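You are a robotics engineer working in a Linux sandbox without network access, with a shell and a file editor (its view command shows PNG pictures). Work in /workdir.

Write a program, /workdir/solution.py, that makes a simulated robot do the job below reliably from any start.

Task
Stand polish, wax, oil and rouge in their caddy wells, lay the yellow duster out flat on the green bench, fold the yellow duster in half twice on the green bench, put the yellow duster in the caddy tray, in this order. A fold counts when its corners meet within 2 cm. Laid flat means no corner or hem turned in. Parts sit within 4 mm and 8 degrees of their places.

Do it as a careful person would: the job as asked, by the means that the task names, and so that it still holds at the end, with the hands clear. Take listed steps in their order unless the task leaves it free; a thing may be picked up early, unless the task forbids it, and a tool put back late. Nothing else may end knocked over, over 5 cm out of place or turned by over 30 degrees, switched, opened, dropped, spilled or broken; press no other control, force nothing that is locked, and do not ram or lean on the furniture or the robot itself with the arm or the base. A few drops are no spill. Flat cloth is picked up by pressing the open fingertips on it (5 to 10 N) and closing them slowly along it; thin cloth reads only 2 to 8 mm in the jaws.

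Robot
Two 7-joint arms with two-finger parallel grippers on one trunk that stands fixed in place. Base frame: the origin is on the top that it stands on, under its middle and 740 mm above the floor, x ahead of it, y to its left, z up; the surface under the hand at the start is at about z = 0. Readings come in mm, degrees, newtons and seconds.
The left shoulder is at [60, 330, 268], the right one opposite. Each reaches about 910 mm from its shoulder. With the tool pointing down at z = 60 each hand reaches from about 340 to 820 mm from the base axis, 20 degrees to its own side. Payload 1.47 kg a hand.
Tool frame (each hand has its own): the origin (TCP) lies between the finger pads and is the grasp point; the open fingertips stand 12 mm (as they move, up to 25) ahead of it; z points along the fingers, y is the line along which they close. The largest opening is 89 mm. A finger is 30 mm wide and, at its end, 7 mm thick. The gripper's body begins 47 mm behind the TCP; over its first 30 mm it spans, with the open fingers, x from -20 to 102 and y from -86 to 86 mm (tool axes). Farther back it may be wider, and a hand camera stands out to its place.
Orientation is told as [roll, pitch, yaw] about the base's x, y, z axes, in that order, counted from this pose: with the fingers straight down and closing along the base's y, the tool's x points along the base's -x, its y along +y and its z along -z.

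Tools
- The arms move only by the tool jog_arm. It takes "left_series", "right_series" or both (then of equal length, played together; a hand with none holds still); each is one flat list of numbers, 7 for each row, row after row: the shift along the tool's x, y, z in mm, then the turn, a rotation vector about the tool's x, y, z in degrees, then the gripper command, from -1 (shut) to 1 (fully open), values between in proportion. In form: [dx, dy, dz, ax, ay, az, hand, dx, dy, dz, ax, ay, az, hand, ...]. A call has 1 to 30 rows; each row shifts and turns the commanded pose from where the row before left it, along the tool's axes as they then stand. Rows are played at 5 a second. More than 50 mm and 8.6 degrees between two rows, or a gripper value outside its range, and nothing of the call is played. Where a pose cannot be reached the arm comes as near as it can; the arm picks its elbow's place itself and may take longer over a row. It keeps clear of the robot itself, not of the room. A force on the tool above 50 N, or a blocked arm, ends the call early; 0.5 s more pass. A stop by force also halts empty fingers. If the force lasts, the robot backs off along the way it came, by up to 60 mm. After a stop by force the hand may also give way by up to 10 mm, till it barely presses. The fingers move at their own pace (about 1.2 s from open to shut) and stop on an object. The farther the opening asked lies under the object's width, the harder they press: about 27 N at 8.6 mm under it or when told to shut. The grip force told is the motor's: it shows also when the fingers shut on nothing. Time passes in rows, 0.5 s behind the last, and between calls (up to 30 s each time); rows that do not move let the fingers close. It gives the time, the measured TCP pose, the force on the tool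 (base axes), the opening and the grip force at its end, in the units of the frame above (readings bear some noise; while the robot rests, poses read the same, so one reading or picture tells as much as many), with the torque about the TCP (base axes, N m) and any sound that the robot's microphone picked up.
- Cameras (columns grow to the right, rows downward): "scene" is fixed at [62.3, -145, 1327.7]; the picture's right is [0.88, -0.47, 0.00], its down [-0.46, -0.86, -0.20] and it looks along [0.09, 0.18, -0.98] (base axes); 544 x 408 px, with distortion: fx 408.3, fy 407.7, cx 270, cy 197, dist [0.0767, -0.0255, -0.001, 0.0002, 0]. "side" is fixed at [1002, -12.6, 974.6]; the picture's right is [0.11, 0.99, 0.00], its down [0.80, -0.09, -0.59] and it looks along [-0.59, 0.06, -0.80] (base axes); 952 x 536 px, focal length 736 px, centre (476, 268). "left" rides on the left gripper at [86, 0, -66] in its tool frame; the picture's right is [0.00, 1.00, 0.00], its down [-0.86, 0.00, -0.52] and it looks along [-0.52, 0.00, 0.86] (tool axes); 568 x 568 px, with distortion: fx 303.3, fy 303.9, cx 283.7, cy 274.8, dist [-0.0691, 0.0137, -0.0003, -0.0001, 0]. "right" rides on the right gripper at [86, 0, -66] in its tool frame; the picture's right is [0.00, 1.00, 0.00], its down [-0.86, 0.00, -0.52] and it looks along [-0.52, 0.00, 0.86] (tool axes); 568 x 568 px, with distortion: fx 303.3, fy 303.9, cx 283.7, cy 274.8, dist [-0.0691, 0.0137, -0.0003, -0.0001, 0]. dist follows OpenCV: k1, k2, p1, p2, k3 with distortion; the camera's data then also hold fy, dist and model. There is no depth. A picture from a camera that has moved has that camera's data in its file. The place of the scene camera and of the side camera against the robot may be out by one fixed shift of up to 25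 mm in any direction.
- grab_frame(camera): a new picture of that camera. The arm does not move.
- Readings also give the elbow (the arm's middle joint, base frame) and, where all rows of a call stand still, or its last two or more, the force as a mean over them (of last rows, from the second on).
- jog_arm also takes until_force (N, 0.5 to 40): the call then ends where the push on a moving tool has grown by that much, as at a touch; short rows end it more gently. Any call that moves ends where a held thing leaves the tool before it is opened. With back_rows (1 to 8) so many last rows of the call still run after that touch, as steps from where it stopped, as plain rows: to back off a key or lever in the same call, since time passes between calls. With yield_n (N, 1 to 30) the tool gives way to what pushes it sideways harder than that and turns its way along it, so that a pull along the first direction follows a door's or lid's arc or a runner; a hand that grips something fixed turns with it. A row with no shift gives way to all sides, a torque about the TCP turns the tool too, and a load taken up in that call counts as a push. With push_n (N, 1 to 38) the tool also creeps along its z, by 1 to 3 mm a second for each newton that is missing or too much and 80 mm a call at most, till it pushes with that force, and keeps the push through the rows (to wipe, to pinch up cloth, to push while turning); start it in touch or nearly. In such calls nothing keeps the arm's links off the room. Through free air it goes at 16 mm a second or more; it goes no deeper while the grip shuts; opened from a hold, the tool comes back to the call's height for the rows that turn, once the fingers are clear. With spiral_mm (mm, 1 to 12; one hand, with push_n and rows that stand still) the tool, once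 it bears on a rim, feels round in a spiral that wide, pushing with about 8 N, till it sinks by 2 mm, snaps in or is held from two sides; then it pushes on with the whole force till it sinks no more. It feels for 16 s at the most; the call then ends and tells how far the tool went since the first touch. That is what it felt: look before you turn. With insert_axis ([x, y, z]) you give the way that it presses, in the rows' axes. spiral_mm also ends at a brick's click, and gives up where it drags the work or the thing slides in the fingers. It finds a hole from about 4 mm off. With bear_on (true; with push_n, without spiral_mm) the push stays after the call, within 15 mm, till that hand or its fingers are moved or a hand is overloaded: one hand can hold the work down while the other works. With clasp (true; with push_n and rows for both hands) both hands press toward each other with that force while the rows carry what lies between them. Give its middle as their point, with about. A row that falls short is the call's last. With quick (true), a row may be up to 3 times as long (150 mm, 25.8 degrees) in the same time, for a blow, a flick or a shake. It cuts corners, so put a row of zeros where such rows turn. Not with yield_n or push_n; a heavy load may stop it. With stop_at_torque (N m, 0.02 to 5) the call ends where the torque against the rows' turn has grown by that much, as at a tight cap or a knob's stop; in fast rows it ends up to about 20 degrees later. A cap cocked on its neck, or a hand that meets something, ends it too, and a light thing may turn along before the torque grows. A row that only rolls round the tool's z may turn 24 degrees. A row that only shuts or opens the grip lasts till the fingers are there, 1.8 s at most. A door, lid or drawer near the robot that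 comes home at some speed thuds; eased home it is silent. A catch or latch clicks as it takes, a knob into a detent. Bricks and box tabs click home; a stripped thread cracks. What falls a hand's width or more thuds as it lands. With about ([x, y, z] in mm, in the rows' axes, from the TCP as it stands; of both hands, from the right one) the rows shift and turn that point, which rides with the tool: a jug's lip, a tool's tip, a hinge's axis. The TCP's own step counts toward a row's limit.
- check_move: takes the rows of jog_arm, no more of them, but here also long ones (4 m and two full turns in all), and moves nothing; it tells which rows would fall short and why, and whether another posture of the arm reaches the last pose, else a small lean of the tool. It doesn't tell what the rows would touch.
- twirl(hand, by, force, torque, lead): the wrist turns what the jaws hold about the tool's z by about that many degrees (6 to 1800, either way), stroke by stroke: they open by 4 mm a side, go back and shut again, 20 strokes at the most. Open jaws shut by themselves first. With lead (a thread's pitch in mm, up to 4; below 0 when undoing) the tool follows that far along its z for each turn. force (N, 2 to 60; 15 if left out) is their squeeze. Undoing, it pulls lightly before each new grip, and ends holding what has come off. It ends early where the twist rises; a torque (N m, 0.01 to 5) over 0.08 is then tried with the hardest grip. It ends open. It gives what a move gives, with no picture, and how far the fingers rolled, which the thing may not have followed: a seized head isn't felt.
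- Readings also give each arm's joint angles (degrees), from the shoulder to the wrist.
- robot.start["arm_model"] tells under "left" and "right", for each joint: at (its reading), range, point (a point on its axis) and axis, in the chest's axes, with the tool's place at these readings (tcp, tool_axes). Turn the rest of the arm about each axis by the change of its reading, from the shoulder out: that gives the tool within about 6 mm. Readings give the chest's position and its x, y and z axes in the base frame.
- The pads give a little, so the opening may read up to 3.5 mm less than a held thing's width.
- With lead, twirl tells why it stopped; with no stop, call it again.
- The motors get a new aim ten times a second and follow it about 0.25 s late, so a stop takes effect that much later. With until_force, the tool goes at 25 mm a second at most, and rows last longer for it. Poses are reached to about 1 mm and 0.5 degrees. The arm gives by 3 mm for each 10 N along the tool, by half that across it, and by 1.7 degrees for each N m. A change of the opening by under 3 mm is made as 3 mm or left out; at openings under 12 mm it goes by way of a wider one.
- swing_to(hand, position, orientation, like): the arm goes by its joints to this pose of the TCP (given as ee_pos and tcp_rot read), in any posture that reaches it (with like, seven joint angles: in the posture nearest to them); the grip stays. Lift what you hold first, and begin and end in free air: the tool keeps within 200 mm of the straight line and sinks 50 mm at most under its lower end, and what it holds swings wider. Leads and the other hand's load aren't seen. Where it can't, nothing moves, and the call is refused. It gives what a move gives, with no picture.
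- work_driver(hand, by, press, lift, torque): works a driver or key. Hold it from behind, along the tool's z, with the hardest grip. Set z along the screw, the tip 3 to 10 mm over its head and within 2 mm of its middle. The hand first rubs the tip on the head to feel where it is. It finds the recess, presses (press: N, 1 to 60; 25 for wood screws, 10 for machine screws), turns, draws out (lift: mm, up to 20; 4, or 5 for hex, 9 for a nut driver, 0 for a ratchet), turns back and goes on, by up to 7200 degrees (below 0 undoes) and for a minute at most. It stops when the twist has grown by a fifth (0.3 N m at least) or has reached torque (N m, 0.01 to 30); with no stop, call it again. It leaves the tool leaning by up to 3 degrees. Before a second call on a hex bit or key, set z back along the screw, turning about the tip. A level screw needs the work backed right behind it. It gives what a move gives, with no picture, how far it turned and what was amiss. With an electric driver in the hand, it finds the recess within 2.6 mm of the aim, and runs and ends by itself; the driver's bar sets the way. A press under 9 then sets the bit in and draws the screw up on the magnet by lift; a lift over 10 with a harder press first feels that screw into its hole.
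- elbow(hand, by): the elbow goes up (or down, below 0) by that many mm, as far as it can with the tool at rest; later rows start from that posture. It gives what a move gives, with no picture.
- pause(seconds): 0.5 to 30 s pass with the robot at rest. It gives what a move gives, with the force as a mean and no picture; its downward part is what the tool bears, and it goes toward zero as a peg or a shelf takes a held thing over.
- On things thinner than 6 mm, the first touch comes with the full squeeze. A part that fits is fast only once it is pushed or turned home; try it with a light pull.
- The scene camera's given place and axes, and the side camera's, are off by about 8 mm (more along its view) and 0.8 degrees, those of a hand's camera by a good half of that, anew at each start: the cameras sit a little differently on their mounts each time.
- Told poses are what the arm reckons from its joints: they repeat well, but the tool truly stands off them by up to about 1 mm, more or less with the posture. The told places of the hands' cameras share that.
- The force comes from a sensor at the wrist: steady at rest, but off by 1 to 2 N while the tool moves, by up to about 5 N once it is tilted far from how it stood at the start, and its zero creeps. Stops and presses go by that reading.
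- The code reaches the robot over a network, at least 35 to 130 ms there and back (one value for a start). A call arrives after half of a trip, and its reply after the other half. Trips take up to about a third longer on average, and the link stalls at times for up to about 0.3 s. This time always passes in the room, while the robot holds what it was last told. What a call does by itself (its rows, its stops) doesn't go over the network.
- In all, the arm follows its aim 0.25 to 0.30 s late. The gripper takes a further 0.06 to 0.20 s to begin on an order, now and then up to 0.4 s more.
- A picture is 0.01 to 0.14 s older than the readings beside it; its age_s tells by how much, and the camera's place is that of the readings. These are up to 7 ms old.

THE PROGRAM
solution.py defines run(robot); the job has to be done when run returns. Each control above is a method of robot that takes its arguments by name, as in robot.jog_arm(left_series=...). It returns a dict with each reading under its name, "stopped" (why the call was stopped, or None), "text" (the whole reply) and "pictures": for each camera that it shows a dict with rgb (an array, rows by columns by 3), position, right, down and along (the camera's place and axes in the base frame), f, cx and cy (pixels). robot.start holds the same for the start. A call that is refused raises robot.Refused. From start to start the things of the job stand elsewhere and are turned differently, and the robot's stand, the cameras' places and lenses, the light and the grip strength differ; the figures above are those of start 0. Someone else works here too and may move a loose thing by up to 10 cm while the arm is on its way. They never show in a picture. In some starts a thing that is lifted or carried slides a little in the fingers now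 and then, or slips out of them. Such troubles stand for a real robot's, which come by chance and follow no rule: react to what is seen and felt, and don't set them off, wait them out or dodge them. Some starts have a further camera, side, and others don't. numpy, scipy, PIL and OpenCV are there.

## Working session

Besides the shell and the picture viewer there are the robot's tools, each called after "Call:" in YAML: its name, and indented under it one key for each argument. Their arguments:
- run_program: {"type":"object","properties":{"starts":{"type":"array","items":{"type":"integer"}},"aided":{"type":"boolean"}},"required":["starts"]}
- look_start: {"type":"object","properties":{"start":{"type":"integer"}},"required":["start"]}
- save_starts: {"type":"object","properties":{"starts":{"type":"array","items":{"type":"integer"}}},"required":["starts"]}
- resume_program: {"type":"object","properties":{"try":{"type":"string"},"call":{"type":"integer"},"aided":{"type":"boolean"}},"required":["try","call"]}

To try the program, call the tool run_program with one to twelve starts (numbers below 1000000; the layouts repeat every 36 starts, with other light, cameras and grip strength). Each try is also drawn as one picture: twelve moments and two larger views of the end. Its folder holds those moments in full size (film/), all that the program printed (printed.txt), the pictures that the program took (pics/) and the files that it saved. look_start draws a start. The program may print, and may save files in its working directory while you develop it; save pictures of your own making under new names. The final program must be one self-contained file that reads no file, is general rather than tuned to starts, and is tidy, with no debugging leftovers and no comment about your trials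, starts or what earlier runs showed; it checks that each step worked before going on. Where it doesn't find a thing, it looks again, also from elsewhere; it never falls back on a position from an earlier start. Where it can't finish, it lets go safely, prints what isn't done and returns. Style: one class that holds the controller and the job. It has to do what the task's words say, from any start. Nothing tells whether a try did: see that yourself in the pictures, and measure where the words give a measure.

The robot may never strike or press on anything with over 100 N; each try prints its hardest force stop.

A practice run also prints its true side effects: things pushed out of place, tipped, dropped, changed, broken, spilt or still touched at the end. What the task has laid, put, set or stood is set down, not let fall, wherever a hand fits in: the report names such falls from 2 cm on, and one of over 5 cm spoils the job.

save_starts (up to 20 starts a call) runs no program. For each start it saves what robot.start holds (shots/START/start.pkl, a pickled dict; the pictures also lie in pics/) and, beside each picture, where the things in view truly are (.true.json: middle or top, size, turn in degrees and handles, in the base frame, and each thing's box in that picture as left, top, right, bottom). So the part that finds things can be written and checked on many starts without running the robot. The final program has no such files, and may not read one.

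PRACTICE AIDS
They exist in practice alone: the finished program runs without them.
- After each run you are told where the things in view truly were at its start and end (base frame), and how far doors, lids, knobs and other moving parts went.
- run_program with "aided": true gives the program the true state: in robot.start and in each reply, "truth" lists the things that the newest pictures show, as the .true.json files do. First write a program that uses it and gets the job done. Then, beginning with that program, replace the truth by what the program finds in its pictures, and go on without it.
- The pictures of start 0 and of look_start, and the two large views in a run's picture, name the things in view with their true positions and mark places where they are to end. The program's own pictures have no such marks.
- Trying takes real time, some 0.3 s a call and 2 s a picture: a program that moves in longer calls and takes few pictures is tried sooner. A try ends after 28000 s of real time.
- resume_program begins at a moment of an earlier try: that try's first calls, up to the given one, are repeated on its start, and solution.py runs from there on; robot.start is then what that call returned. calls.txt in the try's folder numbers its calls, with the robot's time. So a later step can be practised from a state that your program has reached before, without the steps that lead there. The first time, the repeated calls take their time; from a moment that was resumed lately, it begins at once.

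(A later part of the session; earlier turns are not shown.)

```bash
cd /workdir && wc -l src/* && cat src/e_cloth.py
```

```text
    94 src/a_head.py
   200 src/b_motion.py
   143 src/c2_parts.py
   259 src/c_vision.py
   303 src/d_parts.py
    33 src/dev.py
   528 src/e_cloth.py
     5 src/f_run.py
    27 src/x1.py
    42 src/x2.py
    89 src/x3.py
    30 src/x4.py
    28 src/x5.py
    11 src/x6.py
    34 src/x7.py
    12 src/x8.py
    28 src/xb.py
    24 src/xn.py
     8 src/xo.py
    17 src/xr.py
     1 src/xs.py
  1916 total
    # ---------------------------------------------------------------- handling cloth

    def measure_bench(self):
        """Find the bench's far edge, the board's edge, and the place for the duster between them."""
        self.mark("bench")
        self.move({hand: [self.park(hand)] for hand in HANDS})
        self.scene_brink = self.bench_edges(self.picture("scene"))[0]
        self.brink, self.board_edge = self.bench_edges(self.look_from([400, 20, 560], [400, -80, 0], 180))
        self.spot = np.array([self.brink - 14, self.board_edge - 35]) - DUSTER / 2
        self.note("bench", self.brink, self.board_edge, self.scene_brink)

    def look_at_duster(self):
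        """A picture from above and the duster's outline in it; it looks from elsewhere if need be."""
        x, y = self.spot
        for eye, target in (([x - 15, y + 100], [x - 15, y]), ([x, self.caddy[1] - 40], [x, self.caddy[1] - 40]),
                            ([x - 60, y + 60], [x - 100, y - 200])):
            view = self.look_from([*eye, 560], [*target, 0], 180)
            ring = self.outline(view)
            if ring is not None and ring[:, 1].mean() < target[1] + 260:
                self.straighten("right")
                return view, ring
        self.rounds -= 15
        raise Hitch("the duster is nowhere to be seen")

    def floor_at(self, place):
        local = (place - self.caddy[:2]) @ rot([0, 0, self.caddy[2]])[:2, :2]
        return CADDY_FLOOR if np.all(np.abs(local) < CADDY_HALF) else 0.0

    def can_pinch(self, hand, place, yaw, width):
        point = np.array([*place, FINGERTIP + 2 + self.floor_at(place)])
        fingers = place + np.outer([-1, 1], across(toward(yaw))) * (width / 2 + 4)
        spread = 15 * abs(toward(yaw)[1]) + 6
        astride = fingers[:, 1].min() - spread < self.board_edge < fingers[:, 1].max() + spread
        return (self.can_reach(hand, point, tool(yaw)) and abs(self.roll_at(hand, point, tool(yaw))) < 165
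                and fingers[:, 0].max() < self.brink - 2 and not astride
                and self.clearance(point, tool(yaw), width, self.obstacles(self.poses)) > 8)

    def press(self, grips, width, push):
        """Press the fingertips on the cloth; grips are (place, yaw)."""
        floor = {hand: self.floor_at(place) for hand, (place, _) in grips.items()}
        self.move({hand: [(self.off_wall(hand, [*place, 130 + 3 * floor[hand]], tool(yaw)), tool(yaw), width)]
                   for hand, (place, yaw) in grips.items()})
        for hand in grips:
            self.straighten(hand)
        self.move({hand: [([*place, floor[hand] + 68],), ([*place, floor[hand] + 48],)] for hand, (place, _) in grips.items()})
        self.move({hand: [([*place, floor[hand] + fingertip(width) + 5],)] for hand, (place, _) in grips.items()}, step=4, until_force=6)
        self.move({hand: [(None, None, None, 3)] for hand in grips}, push_n=push)

    def pinch(self, grips, width):
        """Press the open fingertips on the cloth, shut them and lift a little."""
        self.press(grips, width, 9)
        if self.move({hand: [(None, None, 0, 6), (None, None, None, 3)] for hand in grips}, push_n=9):
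            self.move({hand: [(None, None, 0, 5)] for hand in grips}, push_n=9)
        self.note("pinched", [(hand, self.pos(hand), self.force(hand), self.opening(hand)) for hand in grips])
        self.check_hold(grips)
        self.move({hand: [(self.pos(hand) + 35 * UP,)] for hand in grips}, yield_n=30)
        self.note("lifted", [self.opening(hand) for hand in grips])
        self.check_hold(grips)

    def lift_off(self, hands):
        self.move({hand: [([*self.pos(hand)[:2], 90],)] for hand in hands}, yield_n=30)

    def check_hold(self, hands):
        for hand in hands:
            if not self.has_cloth(hand):
                raise Hitch(f"the {hand} hand has no proper hold of the duster")

    def let_go(self):
        """Set down whatever cloth the hands have, well on the bench, and take them up."""
        holding = [hand for hand in HANDS if self.has_cloth(hand)]
        self.grip.update({hand: 2.0 for hand in HANDS if self.grip[hand] == 0 and hand not in holding})
        if holding:
            middle = np.mean([self.pos(hand) for hand in holding], 0)
            shift = np.array([min(420 - middle[0], 0), 0, 0]) * (middle[2] > 80 or self.overboard)
            heights = [330] * self.overboard + [min(middle[2], 150)]
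            self.move({hand: [(self.off_wall(hand, [*(self.pos(hand) + shift)[:2], z], self.ori(hand)),) for z in heights] for hand in holding})
            self.move({hand: [([*self.pos(hand)[:2], FINGERTIP + 16],)] for hand in holding}, step=5, until_force=5)
        self.overboard = False
        self.grip.update({hand: max(self.grip[hand], 2.0) for hand in HANDS})
        self.move({hand: [(None, None, 50, 4)] for hand in HANDS}, yield_n=30)
        self.move({hand: [(self.off_wall(hand, [*self.pos(hand)[:2], max(self.pos(hand)[2], 170)], self.ori(hand)),)] for hand in HANDS},
                  yield_n=30)
        for hand in HANDS:
            self.untangle(hand)

    def carry(self, stages, twist, tilt=0, step=25.0):
        """Move the hands as the ends of a bar.

        A stage is (middle, heading from the right hand to the left, gap, lean toward +x, opening, rows);
        twist is each hand's yaw against the bar, and tilt swings its fingertips toward its camera.
        """
        paths = {hand: [] for hand in twist}
        for stage in stages:
            middle, angle, gap, lean, width, rows = (*stage, None, None, None)[:6]
            for hand in twist:
                point = middle + np.r_[toward(angle), 0] * SIDE_OF[hand] * gap / 2
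                paths[hand].append((point, tool(angle + twist[hand], (lean or 0, 0)) @ rot([0, tilt, 0]), width, rows))
        self.move(paths, step=step)

    def bar(self):
        span = self.pos("left") - self.pos("right")
        return (self.pos("left") + self.pos("right")) / 2, (heading(span) + 90) % 360 - 90, np.linalg.norm(span)

    def swing_bar(self, middle, angle, gap, twist):
        """Take the hands to another place and heading without their coming nearer to each other."""
        start, turn, _ = self.bar()
        stages = []
        for share in np.linspace(0, 1, 2 + int(abs(angle - turn) // 20))[1:]:
            point, now = start + share * (middle - start), turn + share * (angle - turn)
            for hand in HANDS:
                end = point + np.r_[toward(now), 0] * SIDE_OF[hand] * gap / 2
                point += self.off_wall(hand, end, tool(now + twist[hand])) - end
            stages.append((point, now, gap))
        self.carry(stages, twist, step=35)

    # ---------------------------------------------------------------- laying it flat

    @staticmethod
    def corner_grip(ring, tip, partner, width, least=14):
        """The place nearest to a tip where both fingers, closing across the line to the partner, stand on cloth."""
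        along, contour = unit(partner - tip), ring.astype(np.float32)

        def cost(offset):
            fingers = tip + offset[0] * along + np.outer(offset[1] + np.array([-1, 1]) * (width / 2 + 3), across(along))
            depth = min(cv2.pointPolygonTest(contour, tuple(map(float, finger)), True) for finger in fingers)
            return offset[0] + 0.7 * abs(offset[1]) + 3 * max(4 - depth, 0)

        ahead, aside = min(((ahead, aside) for ahead in range(least, 58, 4) for aside in range(-42, 43, 2)), key=cost)
        return tip + ahead * along + aside * across(along)

    def twist_for(self, places, width):
        """Yaws against the bar with which both hands can pinch at these places and swing it level, or None."""
        span = places["left"] - places["right"]
        angle = (heading(span) + 90) % 360 - 90
        for twists, least in (((180, 0), 150), ((0, 0), 190), ((180, 180), 190), ((0, 180), 270)):
            twist = dict(zip(HANDS, twists))
            rolls = [[self.roll_at(hand, np.array([*place, 100]), tool(turn + twist[hand]))
                      for place, turn in ((places[hand], angle), (self.spot + [0, 150 * SIDE_OF[hand]], 90))] for hand in HANDS]
            if np.linalg.norm(span) > least and np.abs(np.diff(rolls)).max() < 160 and all(
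                    self.can_pinch(hand, places[hand], angle + twist[hand], width) for hand in HANDS):
                return twist
        return None

    def best_pair(self, ring, tips, tried, width):
        """Where to pinch the two tips most likely to be the ends of one hem, and the twist; or None."""
        pairs = []
        for left in tips:
            for right in tips:
                span = left["place"] - right["place"]
                chord, slant = np.linalg.norm(span), abs((heading(span) + 90) % 360 - 180)
                if chord < 185 or slant > (105 if chord > 280 and span[0] > 0 else 72):
                    continue
                steps = (left["index"] - right["index"]) % len(ring)
                way = 2.0 * min(steps, len(ring) - steps)
                straight = np.exp(-(((way - chord) / 30) ** 2))
                stale = sum(np.linalg.norm(tip["place"] - place) < 60 for tip in (left, right) for place in tried)
                worth = (left["odds"] + right["odds"] + straight * (0.5 + 1.5 * np.exp(-(((way - DUSTER) / 12) ** 2)))
                         - 0.9 * (chord > DUSTER + 20) - 0.3 * stale - 0.002 * slant + self.rng.uniform(0, 0.2))
                pairs.append((worth, left["place"], right["place"]))
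        self.note("tips", [(t["place"], round(t["odds"], 2)) for t in tips])
        for worth, left, right in sorted(pairs, key=lambda pair: -pair[0]):
            places = {"left": self.corner_grip(ring, left, right, width), "right": self.corner_grip(ring, right, left, width)}
            twist = self.twist_for(places, width)
            if twist:
                self.note("pair", worth, places, twist, "width", width)
                return places, twist
        return None

    def draw_out(self, ring, tips):
        """Hang the duster from one place and trail it across the bench."""
        x, y = self.spot
        grips = [(tip["place"] + unit(sum(tip["edges"])) * (BITE / 2 + 4), heading(sum(tip["edges"])) % 180 + 90)
                 for tip in sorted(tips, key=lambda tip: -tip["odds"] - self.rng.uniform(0, 0.3))]
        grips += [(point + unit(ring.mean(0) - point) * 40, yaw) for point in self.rng.permutation(ring)[:30] for yaw in (180, 90, 270)]
        hands = HANDS[::-1] if ring[:, 1].mean() < self.board_edge - 50 else HANDS
        hand, place, yaw = next(((hand, *grip) for grip in grips for hand in hands if self.can_pinch(hand, *grip, BITE)), (None,) * 3)
        if hand is None:
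            raise Hitch("no part of the duster can be reached")
        self.note("draw out", hand, place)
        self.move({other: [self.park(other)] for other in HANDS if other != hand})
        self.pinch({hand: (place, yaw)}, BITE)
        start, end = ([x - 20, -300], [x - 20, y + 140]) if hand == "right" else ([x - 20, y + 160], [x - 20, y - 120])
        self.go(hand, (self.off_wall(hand, [*place, 200], tool(yaw)),), ([*start, 470], tool(180)), step=35)
        self.check_hold([hand])
        self.go(hand, ([*np.add(start, end) / 2, 200],), ([*end, FINGERTIP + 10],), (None, None, BITE + 10, 4), ([*end, 150],), step=25)

    def hang_taut(self, places, twist, width):
        """Pinch the duster at both places, lift it and stretch it; returns the gap between the hands."""
        angle = heading(places["left"] - places["right"])
        self.pinch({hand: (places[hand], angle + twist[hand]) for hand in HANDS}, width)
        self.swing_bar(np.array([self.spot[0] - 30, self.spot[1], 370]), 90, max(self.bar()[2] - 10, 150), twist)
        self.check_hold(HANDS)
        gap = self.bar()[2]
        self.move({hand: [(self.pos(hand) + [0, SIDE_OF[hand] * max(380 - gap, 2) / 2, 0],)] for hand in HANDS}, step=5, until_force=2.5)
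        self.check_hold(HANDS)
        return self.bar()[2] - 6

    def lay_outward(self, gap, twist, over=False):
        """Trail the hanging duster away from the robot; returns where the hands let go.

        With over they do so beyond the bench's edge, where the pinched rim falls open, or as near to
        it as leaves enough on the bench to hold the rest.
        """
        y = max(self.spot[1], gap / 2 - 252)
        start, end = (self.spot[0] - 165, self.brink + 22) if over else (self.spot[0] - 195, self.brink - 80)
        self.carry([([start, y, 350], 90, gap, -35), ([start, y, 345], 90, gap, -35, None, 4), ([start + 105, y, 290], 90, gap, -15),
                    ([end - 70, y, 75], 90, gap, 15)], twist)
        self.check_hold(HANDS)
        if over:
            self.mark("trail")
            end -= np.clip(SAFE_LENGTH - self.hem_to_brink(self.picture("scene"), y), 0, 90)
        self.note("stretched", gap, "over", over, [self.opening(h) for h in HANDS], "end", end - self.brink)
        self.carry([([end, y, 38], 90, gap, 15)], twist)
        self.carry([([end + 18, y, 40], 90, gap, 15, 36, 4), ([end + 18, y, 40], 90, gap, 15, None, 2),
                    ([end + 30, y, 80], 90, gap, 15), ([end, y, 150], 90, gap, 15)], twist)
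        return [np.array([end + 15, y + side * (gap / 2 + 15)]) for side in (1, -1)]

    def by_hem(self, ring, width, last):
        """Lift a duster that lies roughly square by its near or its left hem and lay it anew; returns which, or None.

        What is turned in falls out if it hangs free, so the fuller hem is taken, and rather not the same twice.
        """
        corners, _, wavy = self.quadrangle(ring)
        if wavy > 50 or self.cover(ring) < 0.45:
            return None
        corners = np.roll(corners, -np.argmax((corners + np.roll(corners, -1, 0))[:, 1]), 0)
        blunt = np.linalg.norm(ring[:, None] - corners, axis=2).min(0)
        hems = {"left": [0, 1], "near": [1, 2]}
        length = {name: np.linalg.norm(np.subtract(*corners[ends])) for name, ends in hems.items()}
        worth = {name: length[name] - 2 * blunt[ends].sum() - 25 * last[-2:].count(name) + self.rng.uniform(0, 15) for name, ends in hems.items()}
        name = max(hems, key=worth.get)
        places = {hand: self.corner_grip(ring, *corners[hems[name]][::SIDE_OF[hand]], width, 44 if length[name] > 270 else 14) for hand in HANDS}
        twist = self.twist_for(places, width)
        if not twist:
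            return None
        self.note("pair", name, places, twist, "width", width, length, worth)
        gap = self.hang_taut(places, twist, width)
< truncated lines 261-293 >
...vy, "cover", 100 * self.cover(ring), "rough", rough)
        on_bench = np.all(ring.max(0) < [self.brink + 6, self.board_edge + 2])
        return on_bench and self.cover(ring) > 1 and max(DUSTER - 4 - sides.min(), blunt - 10.5, wavy - 12, rough - 7.5) < self.leeway() / 4

    def leeway(self):
        """How much more is put up with as the tries run out."""
        return np.interp(self.rounds, (8, 35), (25, 0))

    def spread(self):
        """Lay the duster out flat; returns its outline."""
        tried, hems, covers = [], [], []
        while self.rounds > 0:
            self.rounds -= 1
            try:
                self.mark("look")
                view, ring = self.look_at_duster()
                for _ in range(2):
                    shift = self.haul_in(ring)
                    if shift is None:
                        break
                    tried = [place + shift for place in tried]
                    self.mark("hauled")
                    view, ring = self.look_at_duster()
                if self.lies_flat(view, ring):
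                    return ring
                covers.append(self.cover(ring))
                stuck = len(covers) > 5 and max(covers[-5:]) < min(max(covers[:-5]) + 0.04, 0.75)
                width = self.rng.choice([BITE, BITE + 8])
                hems.append(None if stuck else self.by_hem(ring, width, hems))
                if hems[-1]:
                    continue
                tips = self.tips(view, ring)
                pair = None if stuck or ring[:, 1].mean() > self.board_edge else self.best_pair(ring, tips, tried, width)
                if pair:
                    tried += pair[0].values()
                    tried = 2 * self.lay_outward(self.hang_taut(*pair, width), pair[1])
                else:
                    tried, covers = [], []
                    self.draw_out(ring, tips)
            except Hitch as hitch:
                self.note("HITCH", hitch)
                self.persist(self.let_go)
        raise Hitch("the duster would not lie flat")

    # ---------------------------------------------------------------- folding it

    @staticmethod
    def midline(corners, direction):
        """Ends of the outline's middle line that runs most nearly along direction: (left, right)."""
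        middles = (corners + np.roll(corners, -1, 0)) / 2
        k = np.argmax((middles - np.roll(middles, 2, 0)) @ direction)
        return middles[k], middles[k - 2]

    def lay_folded(self, y, gap, twist, hang, tilt=0):
        """Let down beyond the bench's edge what hangs so far below the hands, draw it in and let go.

        The edge strokes the layers together, where landing end on would turn their hems under.
        """
        out, end = self.brink + 26, self.brink - hang - 7
        self.check_hold(twist)
        self.overboard = True
        self.carry([([out, y, hang + 22], 90, gap, 16), ([out, y, hang + 22], 90, gap, 16, None, 4)], twist, tilt)
        self.snap("side", "hung")
        self.carry([([out, y, 80], 90, gap, 18), ([out - 60, y, 55], 90, gap, 18), ([end, y, 38], 90, gap, 20)], twist, tilt)
        self.check_hold(twist)
        self.overboard = False
        self.carry([([end - 10, y, 40], 90, gap, 20, 40, 4), ([end - 10, y, 40], 90, gap, 20, None, 2),
                    ([end - 10, y, 75], 90, gap, 20), ([end - 10, y, 130], 90, gap, 20)], twist, tilt)
        return np.array([end + 0.4 * hang, y])

    def ring_at(self, place, height, distance):
        """A picture of the folded duster from above, and its outline."""
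        view = self.look_from([place[0] - 20, place[1], height + distance], [*place, height], 180)
        ring = self.outline(view, height)
        if ring is None:
            raise Hitch("the duster is not where it was laid")
        return view, ring

    def check_fold(self, place, folds, loose, floor=0.0):
        """Look at the folded duster, whose loose corners lie toward these headings; returns its outline's corners.

        Layers that miss one another make the outline too large or blunt; a corner turned in casts shade.
        """
        height = floor + 4 * folds
        view, ring = self.ring_at(place, height, (440, 330)[folds - 1])
        corners, _, wavy = self.quadrangle(ring)
        excess = np.sort(np.linalg.norm(corners - np.roll(corners, 1, 0), axis=1)) - DUSTER / np.array([2, 2, folds, folds])
        stacks = [corners[np.argmax(corners @ toward(angle))] for angle in loose]
        blunt = max(np.linalg.norm(ring - stack, axis=1).min() for stack in stacks)
        shade = max(self.roughness(view, ring, height, 3 + 4 * folds, stack) for stack in stacks)
        self.note("folded", corners, "excess", excess, "blunt", blunt, "wavy", wavy, "rough", shade)
        self.untidy = max(-8 * folds - excess.min(), excess.max() - 13, excess[:2].max() - 11, blunt - 8.5, wavy - 14, 3 * (shade - 3.5 - 1.1 * folds))
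        if self.untidy > self.leeway():
            raise Hitch("the duster's corners do not meet")
        return corners

    def fold_once(self, corners):
        """Lift the duster by its middle line, so that its halves hang together, and lay it down."""
        ends = self.midline(corners, toward(90))
        line, twist = unit(ends[0] - ends[1]), {"left": 180, "right": 0}
        self.pinch({hand: (end - SIDE_OF[hand] * 14 * line, heading(line) + twist[hand]) for hand, end in zip(HANDS, ends)}, 52)
        middle, angle, gap = self.bar()
        self.carry([([*middle[:2], 200], angle, gap)], twist)
        place = self.lay_folded(self.spot[1], gap, twist, 178)
        self.mark("fold1")
        return self.check_fold(place, 1, (45, -45))

    def turn_strip(self, corners):
        """Turn the strip to the left and slide it until one end reaches over the bench's edge; returns its near corners."""
        near, far = self.midline(corners, toward(90))
        half = np.linalg.norm(near - far) / 2 - 1
        goal = np.array([self.brink + OVERHANG - half, self.board_edge - 115])
        for _ in range(3):
            line = unit(near - far)
            middle, angle = near - half * line, heading(line) % 360
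            if abs(angle - 180) < 2.5 and np.all(np.abs(middle - goal) < [5, 20]):
                return sorted(corners, key=lambda corner: corner[0])[:2]
            self.press({hand: (middle + (12 + 105 * SIDE_OF[hand]) * line, angle) for hand in HANDS}, 80, 6)
            turns = np.linspace(angle, 180, 2 + int(abs(180 - angle) // 8))[1:]
            centres = np.linspace(middle, [goal[0] - 25, middle[1]], len(turns) + 1)[1:] if len(turns) > 3 else [middle] * len(turns)
            self.move({hand: [([*(centre + (12 + 105 * SIDE_OF[hand]) * toward(turn)), self.pos(hand)[2]], tool(turn))
                              for centre, turn in (*zip(centres, turns), (goal, 180), (goal, 180))] for hand in HANDS}, step=11, push_n=6)
            self.persist(self.lift_off, HANDS)
            self.move({"right": [([480, -300, 200],)], "left": [([*self.pos("left")[:2], 200],)]})
            self.mark("turned")
            corners, blunt, wavy = self.quadrangle(self.ring_at(goal, 4, 440)[1])
            near, far = self.midline(corners, toward(180))
            self.note("turned", corners, blunt, wavy)
        raise Hitch("the folded duster would not slide to the bench's edge")

    @staticmethod
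    def sideways(hand, roll, tilt=63):
        """The tool pointing toward the other hand's side; roll turns its jaws over toward the robot."""
        return rot([0, 0, -15 * SIDE_OF[hand]]) @ tool(180 - SIDE_OF[hand] * roll, (0, -SIDE_OF[hand] * tilt))

    def take_corners(self, edges, layers):
        """Take overhanging corners by their faces, the lower finger coming up from beneath; edges are their y."""
        def at(hand, out, inset, height, width, roll):
            """The pose by the lower fingertip."""
            side, axes = SIDE_OF[hand], self.sideways(hand, roll)
            return [self.brink + out, edges[hand] - side * inset, height] + axes @ [0, side * width / 2, -fingertip(width)], axes, width

        self.move({hand: [at(hand, 30, -30, 110, OPEN, 0), at(hand, 34, -14, 20, OPEN, -20)] for hand in edges})
        for hand in edges:
            self.straighten(hand)
        scoop = (34, -14, -56, OPEN, -20), (18, 40, -56, OPEN, -20), (18, 40, -28, 70, -20), (19, 36, 0, 40, 0)
        if self.move({hand: [at(hand, *stage) for stage in scoop] for hand in edges}, step=10, until_force=12):
            self.move({hand: [(self.pos(hand) + [30, 30 * SIDE_OF[hand], 0],)] for hand in edges}, step=10, yield_n=10)
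            raise Hitch("a hand met something at the bench's edge")
        self.snap("left", "under")
        self.move({hand: [(*at(hand, 19, 36, 0, 0, 0), 5), (None, None, None, 3)] for hand in edges})
        self.note("pinched", [(hand, self.pos(hand), self.force(hand), self.opening(hand)) for hand in edges])
        self.snap("left", "clamped")
        self.check_hold(edges)
        if max(abs(self.opening(hand) - np.polyval(LAYERS, layers)) for hand in edges) > 0.5 + self.leeway() / 2:
            raise Hitch("the jaws do not hold the duster's layers evenly")

    def fold_again(self, corners):
        """Take the strip's far corners and lay them on its near ones."""
        near = dict(zip(HANDS, sorted(self.turn_strip(corners), key=lambda corner: -corner[1])))
        line = -across(unit(near["left"] - near["right"]))
        self.take_corners({hand: (near[hand] + DUSTER * line)[1] for hand in HANDS}, 2)
        drop, short, narrow, low = self.f2()
        paths = {hand: [] for hand in HANDS}
        for hand, path in paths.items():
            start = self.pos(hand) + FINGERTIP * self.ori(hand)[:, 2]
            flap = (start[:2] - near[hand]) @ line - DUSTER / 2
            for share in np.arange(1, 11) / 10:
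                axes = self.sideways(hand, np.interp(share, (0, 0.4, 0.7), (0, 85, 108)), np.interp(share, (0.1, 0.8), (63, 35)))
                back, height, inward = (np.interp(share, (0, 0.5, 1), values) for values in
                                        ((0, flap, 2 * flap - short), (0, flap - drop[hand == "right"], low), (1, 5, narrow[hand == "right"])))
                tip = start - np.r_[back * line + SIDE_OF[hand] * inward * across(line), -height]
                path.append((tip - FINGERTIP * axes[:, 2], axes))
        self.move({hand: path[:5] for hand, path in paths.items()}, step=18)
        self.snap("side", "over")
        self.move({hand: path[5:] for hand, path in paths.items()}, step=18)
        self.check_hold(HANDS)
        self.snap("side", "laid")
        self.snap("left", "laid")
        self.grip.update(dict.fromkeys(HANDS, 2.0))
        self.move({hand: [(self.pos(hand) + [-0.8 * out, 0.6 * SIDE_OF[hand] * out, up], self.sideways(hand, roll, 35), 24, rows)
                          for out, up, roll, rows in ((8, 0, 108, 4), (8, 0, 108, 2), (32, 14, 100, 4), (45, 60, 90, 3), (30, 170, 60, 4))] for hand in HANDS})
        self.mark("fold2")
        return self.check_fold(np.mean(list(near.values()), 0) + DUSTER / 4 * line, 2, [135])

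    # ---------------------------------------------------------------- putting it in the tray

    def slide_out(self, corners):
        """Turn the folded duster and slide it until its loose hems reach over the bench's edge; returns y of its four corners."""
        middle = corners.mean(0)
        diagonal = corners[np.argmax(corners @ toward(135))] - middle
        half = np.linalg.norm(diagonal) / np.sqrt(2)
        self.press({"left": (middle, 135 + heading(diagonal))}, 80, 6)
        goal = np.array([self.brink + OVERHANG - half, self.board_edge - 150, self.pos("left")[2]])
        self.go("left", ([middle[0] + 40, *goal[1:]], tool(180), None, 14), (goal, None, None, 10), (None, None, None, 2), push_n=6)
        self.persist(self.lift_off, ["left"])
        self.snap("left", "slid")
        return goal[1] + half

    def stow(self, corners):
        """Take the folded duster by its four corners and lay it in the tray."""
        self.persist(self.survey)
        self.take_corners({"left": self.slide_out(corners)}, 4)
        way, middle = toward(311 + self.caddy[2]), self.on_caddy(self.caddy, TRAY)[:2]
        tilt = rot([0, 28, 0])

        def at(x, y, height, lean):
            """The pose by the fingertips over the tray, with the duster's diagonal hanging from them."""
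            axes = tool(heading(way) + 90, -lean * way) @ tilt
            return self.on_caddy(self.caddy, TRAY + [x, y], CADDY_FLOOR + height) - FINGERTIP * axes[:, 2], axes

        point = self.pos("left")
        self.go("left", (point + [-10, -10, 50],), ([*(point[:2] - 80), 260], tool(110) @ tilt), (point * [0, 1, 0] + [500, 0, 310], tool(80) @ tilt),
                at(-55, 55, 275, 0), at(-78, 64, 250, 0), (None, None, None, 3), step=25)
        self.snap("side", "hung")
        self.snap("left", "hung")
        self.go("left", at(-100, 83, 222, 5), at(-95, 78, 199, 8), at(-26, 8, 102, 15), at(34, -55, 18, 22), step=15)
        self.check_hold(["left"])
        self.snap("left", "laid")
        point = self.pos("left")
        self.grip["left"] = 2.0
        self.go("left", (point + [*(10 * way), 3], None, 28, 4), (None, None, None, 2), (point + [*(25 * way), 40],), (point + [*(35 * way), 120],), step=15)
        self.mark("stowed")
        corners = self.check_fold(middle, 2, [-45], CADDY_FLOOR)
        if np.any(np.abs((corners - middle) @ rot([0, 0, self.caddy[2]])[:2, :2]) > TRAY_HALF + 4):
            raise Hitch("the duster is not within the tray")

    # ---------------------------------------------------------------- the job

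    def see_to_duster(self):
        """Spread, fold and stow the duster, beginning anew whenever a step comes out badly."""
        self.persist(self.measure_bench)
        while True:
            corners = self.quadrangle(self.spread())[0]
            self.note("FLAT")
            try:
                return self.stow(self.fold_again(self.fold_once(corners)))
            except Hitch as hitch:
                self.note("CYCLE HITCH", hitch)
                self.persist(self.let_go)

    def work(self):
        """Do the job; returns what is left undone."""
        undone = []
        try:
            self.persist(self.fill_wells)
            self.see_to_duster()
            if self.untidy > 0:
                undone.append("the duster is in the tray, but its corners may not meet")
        except Hitch as hitch:
            undone.append(f"the duster is not folded in the tray: {hitch}")
        try:
            self.persist(self.let_go)
            poses = self.persist(self.find_parts, PARTS)
            undone += [f"the {name} is not in its well" for name in PARTS if not self.in_well(name, poses.get(name))]
            self.move({hand: [self.park(hand)] for hand in HANDS})
        except Hitch as hitch:
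            undone.append(f"the parts could not be checked: {hitch}")
        return undone
```

```bash
cd /workdir && sed -n 225,300p src/e_cloth.py; cat src/a_head.py
```

```text
            return None
        corners = np.roll(corners, -np.argmax((corners + np.roll(corners, -1, 0))[:, 1]), 0)
        blunt = np.linalg.norm(ring[:, None] - corners, axis=2).min(0)
        hems = {"left": [0, 1], "near": [1, 2]}
        length = {name: np.linalg.norm(np.subtract(*corners[ends])) for name, ends in hems.items()}
        worth = {name: length[name] - 2 * blunt[ends].sum() - 25 * last[-2:].count(name) + self.rng.uniform(0, 15) for name, ends in hems.items()}
        name = max(hems, key=worth.get)
        places = {hand: self.corner_grip(ring, *corners[hems[name]][::SIDE_OF[hand]], width, 44 if length[name] > 270 else 14) for hand in HANDS}
        twist = self.twist_for(places, width)
        if not twist:
            return None
        self.note("pair", name, places, twist, "width", width, length, worth)
        gap = self.hang_taut(places, twist, width)
        self.lay_outward(gap, twist, gap < 330)
        return name

    def haul_in(self, ring):
        """Slide a duster that reaches over the bench's edge or the board to its place; returns the shift, or None."""
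        if np.sum(ring[:, 0] > self.brink - 2) < 5 and (ring[:, 1].max() < self.board_edge - 4 or self.cover(ring) < 0.6):
            return None
        if ring[:, 1].min() > self.board_edge - 280:
            return None
        places = {hand: np.array([ring[np.abs(ring[:, 1] - y) < 15, 0].min() + 25, y])
                  for hand, y in (("left", min(ring[:, 1].max(), self.board_edge) - 48), ("right", ring[:, 1].min() + 48))}
        middle, span = (places["left"] + places["right"]) / 2, places["left"] - places["right"]
        shift = self.spot - [DUSTER / 2 - 25, 0] - [middle[0], (ring[:, 1].min() + ring[:, 1].max()) / 2]
        shift = np.clip(shift, [max(-140, 232 - ring[:, 0].min()), -60], [0, 60])
        turn = rot([0, 0, np.clip(90 - heading(span), -15, 15)])[:2, :2]
        ends = {hand: middle + shift + turn @ (places[hand] - middle) for hand in HANDS}
        if span[1] < 180 or np.linalg.norm(shift) < 8 or not all(
                self.can_pinch(hand, at[hand], 180, 14) for hand in HANDS for at in (places, ends)):
            return None
        self.note("haul", places, shift)
        self.press({hand: (places[hand], 180) for hand in HANDS}, 14, 5)
        self.move({hand: [([*ends[hand], self.pos(hand)[2]],), (None, None, None, 2)] for hand in HANDS}, step=12, push_n=5)
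        self.persist(self.lift_off, HANDS)
        return shift

    @staticmethod
    def cover(ring):
        return cv2.contourArea(ring.astype(np.float32)) / DUSTER**2

    def lies_flat(self, view, ring):
        corners, blunt, wavy = self.quadrangle(ring)
        sides, rough = np.linalg.norm(corners - np.roll(corners, 1, 0), axis=1), self.roughness(view, ring, 1.5)
        self.note("flat?", corners, sides, "blunt", blunt, "wavy", wavy, "cover", 100 * self.cover(ring), "rough", rough)
        on_bench = np.all(ring.max(0) < [self.brink + 6, self.board_edge + 2])
        return on_bench and self.cover(ring) > 1 and max(DUSTER - 4 - sides.min(), blunt - 10.5, wavy - 12, rough - 7.5) < self.leeway() / 4

    def leeway(self):
        """How much more is put up with as the tries run out."""
        return np.interp(self.rounds, (8, 35), (25, 0))

    def spread(self):
        """Lay the duster out flat; returns its outline."""
        tried, hems, covers = [], [], []
        while self.rounds > 0:
            self.rounds -= 1
            try:
                self.mark("look")
                view, ring = self.look_at_duster()
                for _ in range(2):
                    shift = self.haul_in(ring)
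                    if shift is None:
                        break
                    tried = [place + shift for place in tried]
                    self.mark("hauled")
                    view, ring = self.look_at_duster()
                if self.lies_flat(view, ring):
                    return ring
                covers.append(self.cover(ring))
                stuck = len(covers) > 5 and max(covers[-5:]) < min(max(covers[:-5]) + 0.04, 0.75)
                width = self.rng.choice([BITE, BITE + 8])
                hems.append(None if stuck else self.by_hem(ring, width, hems))
                if hems[-1]:
                    continue
"""Fill the polishing caddy, then spread the duster, fold it twice and lay it in the tray.

Lengths are in mm and angles in degrees, in the robot's base frame.
"""
import re

import cv2
import numpy as np
from scipy.spatial import cKDTree
from scipy.spatial.transform import Rotation

HANDS = ("left", "right")
SIDE_OF = {"left": 1, "right": -1}
SHOULDER = {"left": np.array([60.0, 330.0, 268.0]), "right": np.array([60.0, -330.0, 268.0])}
UPPER_ARM, FOREARM, WRIST_BACK, WRIST_ASIDE = 297.7, 351.2, 247.0, 76.0
REACH = 120.0, 636.0        # from the shoulder to the wrist
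ELBOW_LEAN = 120.0          # an upper arm that leans farther back comes near the wall
USUAL_JOINTS = [0, -35, 0, 130, 0, 80, 0]
OPEN = 88.7
FINGERTIP = 25.0            # ahead of the TCP, with the jaws nearly shut
CAMERA = np.array([86.0, 0.0, -66.0])
FINGER_ROW = 340            # the hand camera sees its own fingers below this row
DOWN = np.diag([-1.0, 1.0, -1.0])
UP = np.array([0.0, 0.0, 1.0])

# The caddy in its own frame: the wells lie along y at the low end of x.
CADDY_HALF, CADDY_TOP, CADDY_FLOOR = np.array([142.0, 112.0]), 41.0, 14.0
TRAY, TRAY_HALF = np.array([29.0, 0.0]), np.array([107.0, 106.0])
WELLS = {name: np.array([-109.0, y]) for name, y in (("polish", -85), ("wax", -23), ("oil", 29), ("rouge", 84))}

# Each part by its width in the jaws, the height of the grip over its foot, the paints that it is known
# by with their heights, and its profile from the foot up: (height, radius, paint up to there).
PLAIN, BLUE, RED, GREEN, ORANGE, BLACK, WHITE, BRIGHT = range(8)
PARTS = {
    "polish": dict(width=38, grip=57, keys=[(BLUE, 46), (RED, 91)], profile=[
        (0, 19, PLAIN), (27, 19, PLAIN), (66, 19, BLUE), (80, 9, PLAIN), (84, 11, PLAIN), (95, 11, RED), (95, 0, RED)]),
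    "wax": dict(width=48, grip=52, keys=[(GREEN, 49)], lying=[(BRIGHT, 31), (GREEN, 49)], profile=[
        (0, 23.7, PLAIN), (18, 23.7, PLAIN), (43.5, 23.7, WHITE), (44, 24.2, GREEN), (50, 24.2, GREEN), (50, 0, GREEN)]),
    "oil": dict(width=20, grip=55, keys=[(ORANGE, 41), (BLACK, 64)], profile=[
        (0, 10, PLAIN), (30, 10, WHITE), (52, 10, ORANGE), (58, 10, PLAIN), (66, 5.5, BLACK), (73, 5.5, BLACK),
        (74, 2.8, PLAIN), (88, 1.6, PLAIN), (88, 0, PLAIN)]),
    "rouge": dict(width=24, grip=61, keys=[(RED, 35)], profile=[
        (0, 11, RED), (1, 11.8, RED), (69, 11.8, RED), (70, 11, RED), (70, 0, RED)]),
}
BENCH_COLOUR = np.array([60.0, 88.0, 76.0])

DUSTER = 330.0              # length of a hem
LAYERS = 0.72, 1.45         # the jaws read so much for each layer of it, and so much besides
BITE = 44.0                 # opening from which cloth is pinched
SAFE_LENGTH = 240.0         # so much of the duster on the bench will hold what is drawn over the edge
OVERHANG = 29.0             # so far a corner reaches over the bench's edge to be taken by its faces
MAP_X, MAP_Y = (100, 700), (-480, 560)


class Hitch(Exception):
    """A step did not go as planned and has to be tried again."""


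def rot(vector):
    return Rotation.from_rotvec(np.asarray(vector, float), degrees=True).as_matrix()


def unit(vector):
    vector = np.asarray(vector, float)
    return vector / np.maximum(np.linalg.norm(vector, axis=-1, keepdims=True), 1e-9)


def heading(vector):
    return np.degrees(np.arctan2(vector[1], vector[0]))


def toward(angle):
    return np.array([np.cos(np.radians(angle)), np.sin(np.radians(angle))])


def across(vector):
    """The plane vector turned a quarter turn to the left."""
    return np.asarray(vector) @ [[0.0, 1.0], [-1.0, 0.0]]


def ramp(value, low, high):
    return np.clip((value - low) / (high - low), 0, 1)


def fingertip(width):
    """How far the fingertips stand ahead of the TCP at this opening."""
    return FINGERTIP * np.sqrt(1 - (width / 101) ** 2)


def tool(yaw, lean=(0.0, 0.0)):
    """Fingers down, the camera facing yaw; lean swings the fingertips toward +x and +y."""
    return rot([lean[1], -lean[0], 0]) @ rot([0, 0, yaw]) @ DOWN
```

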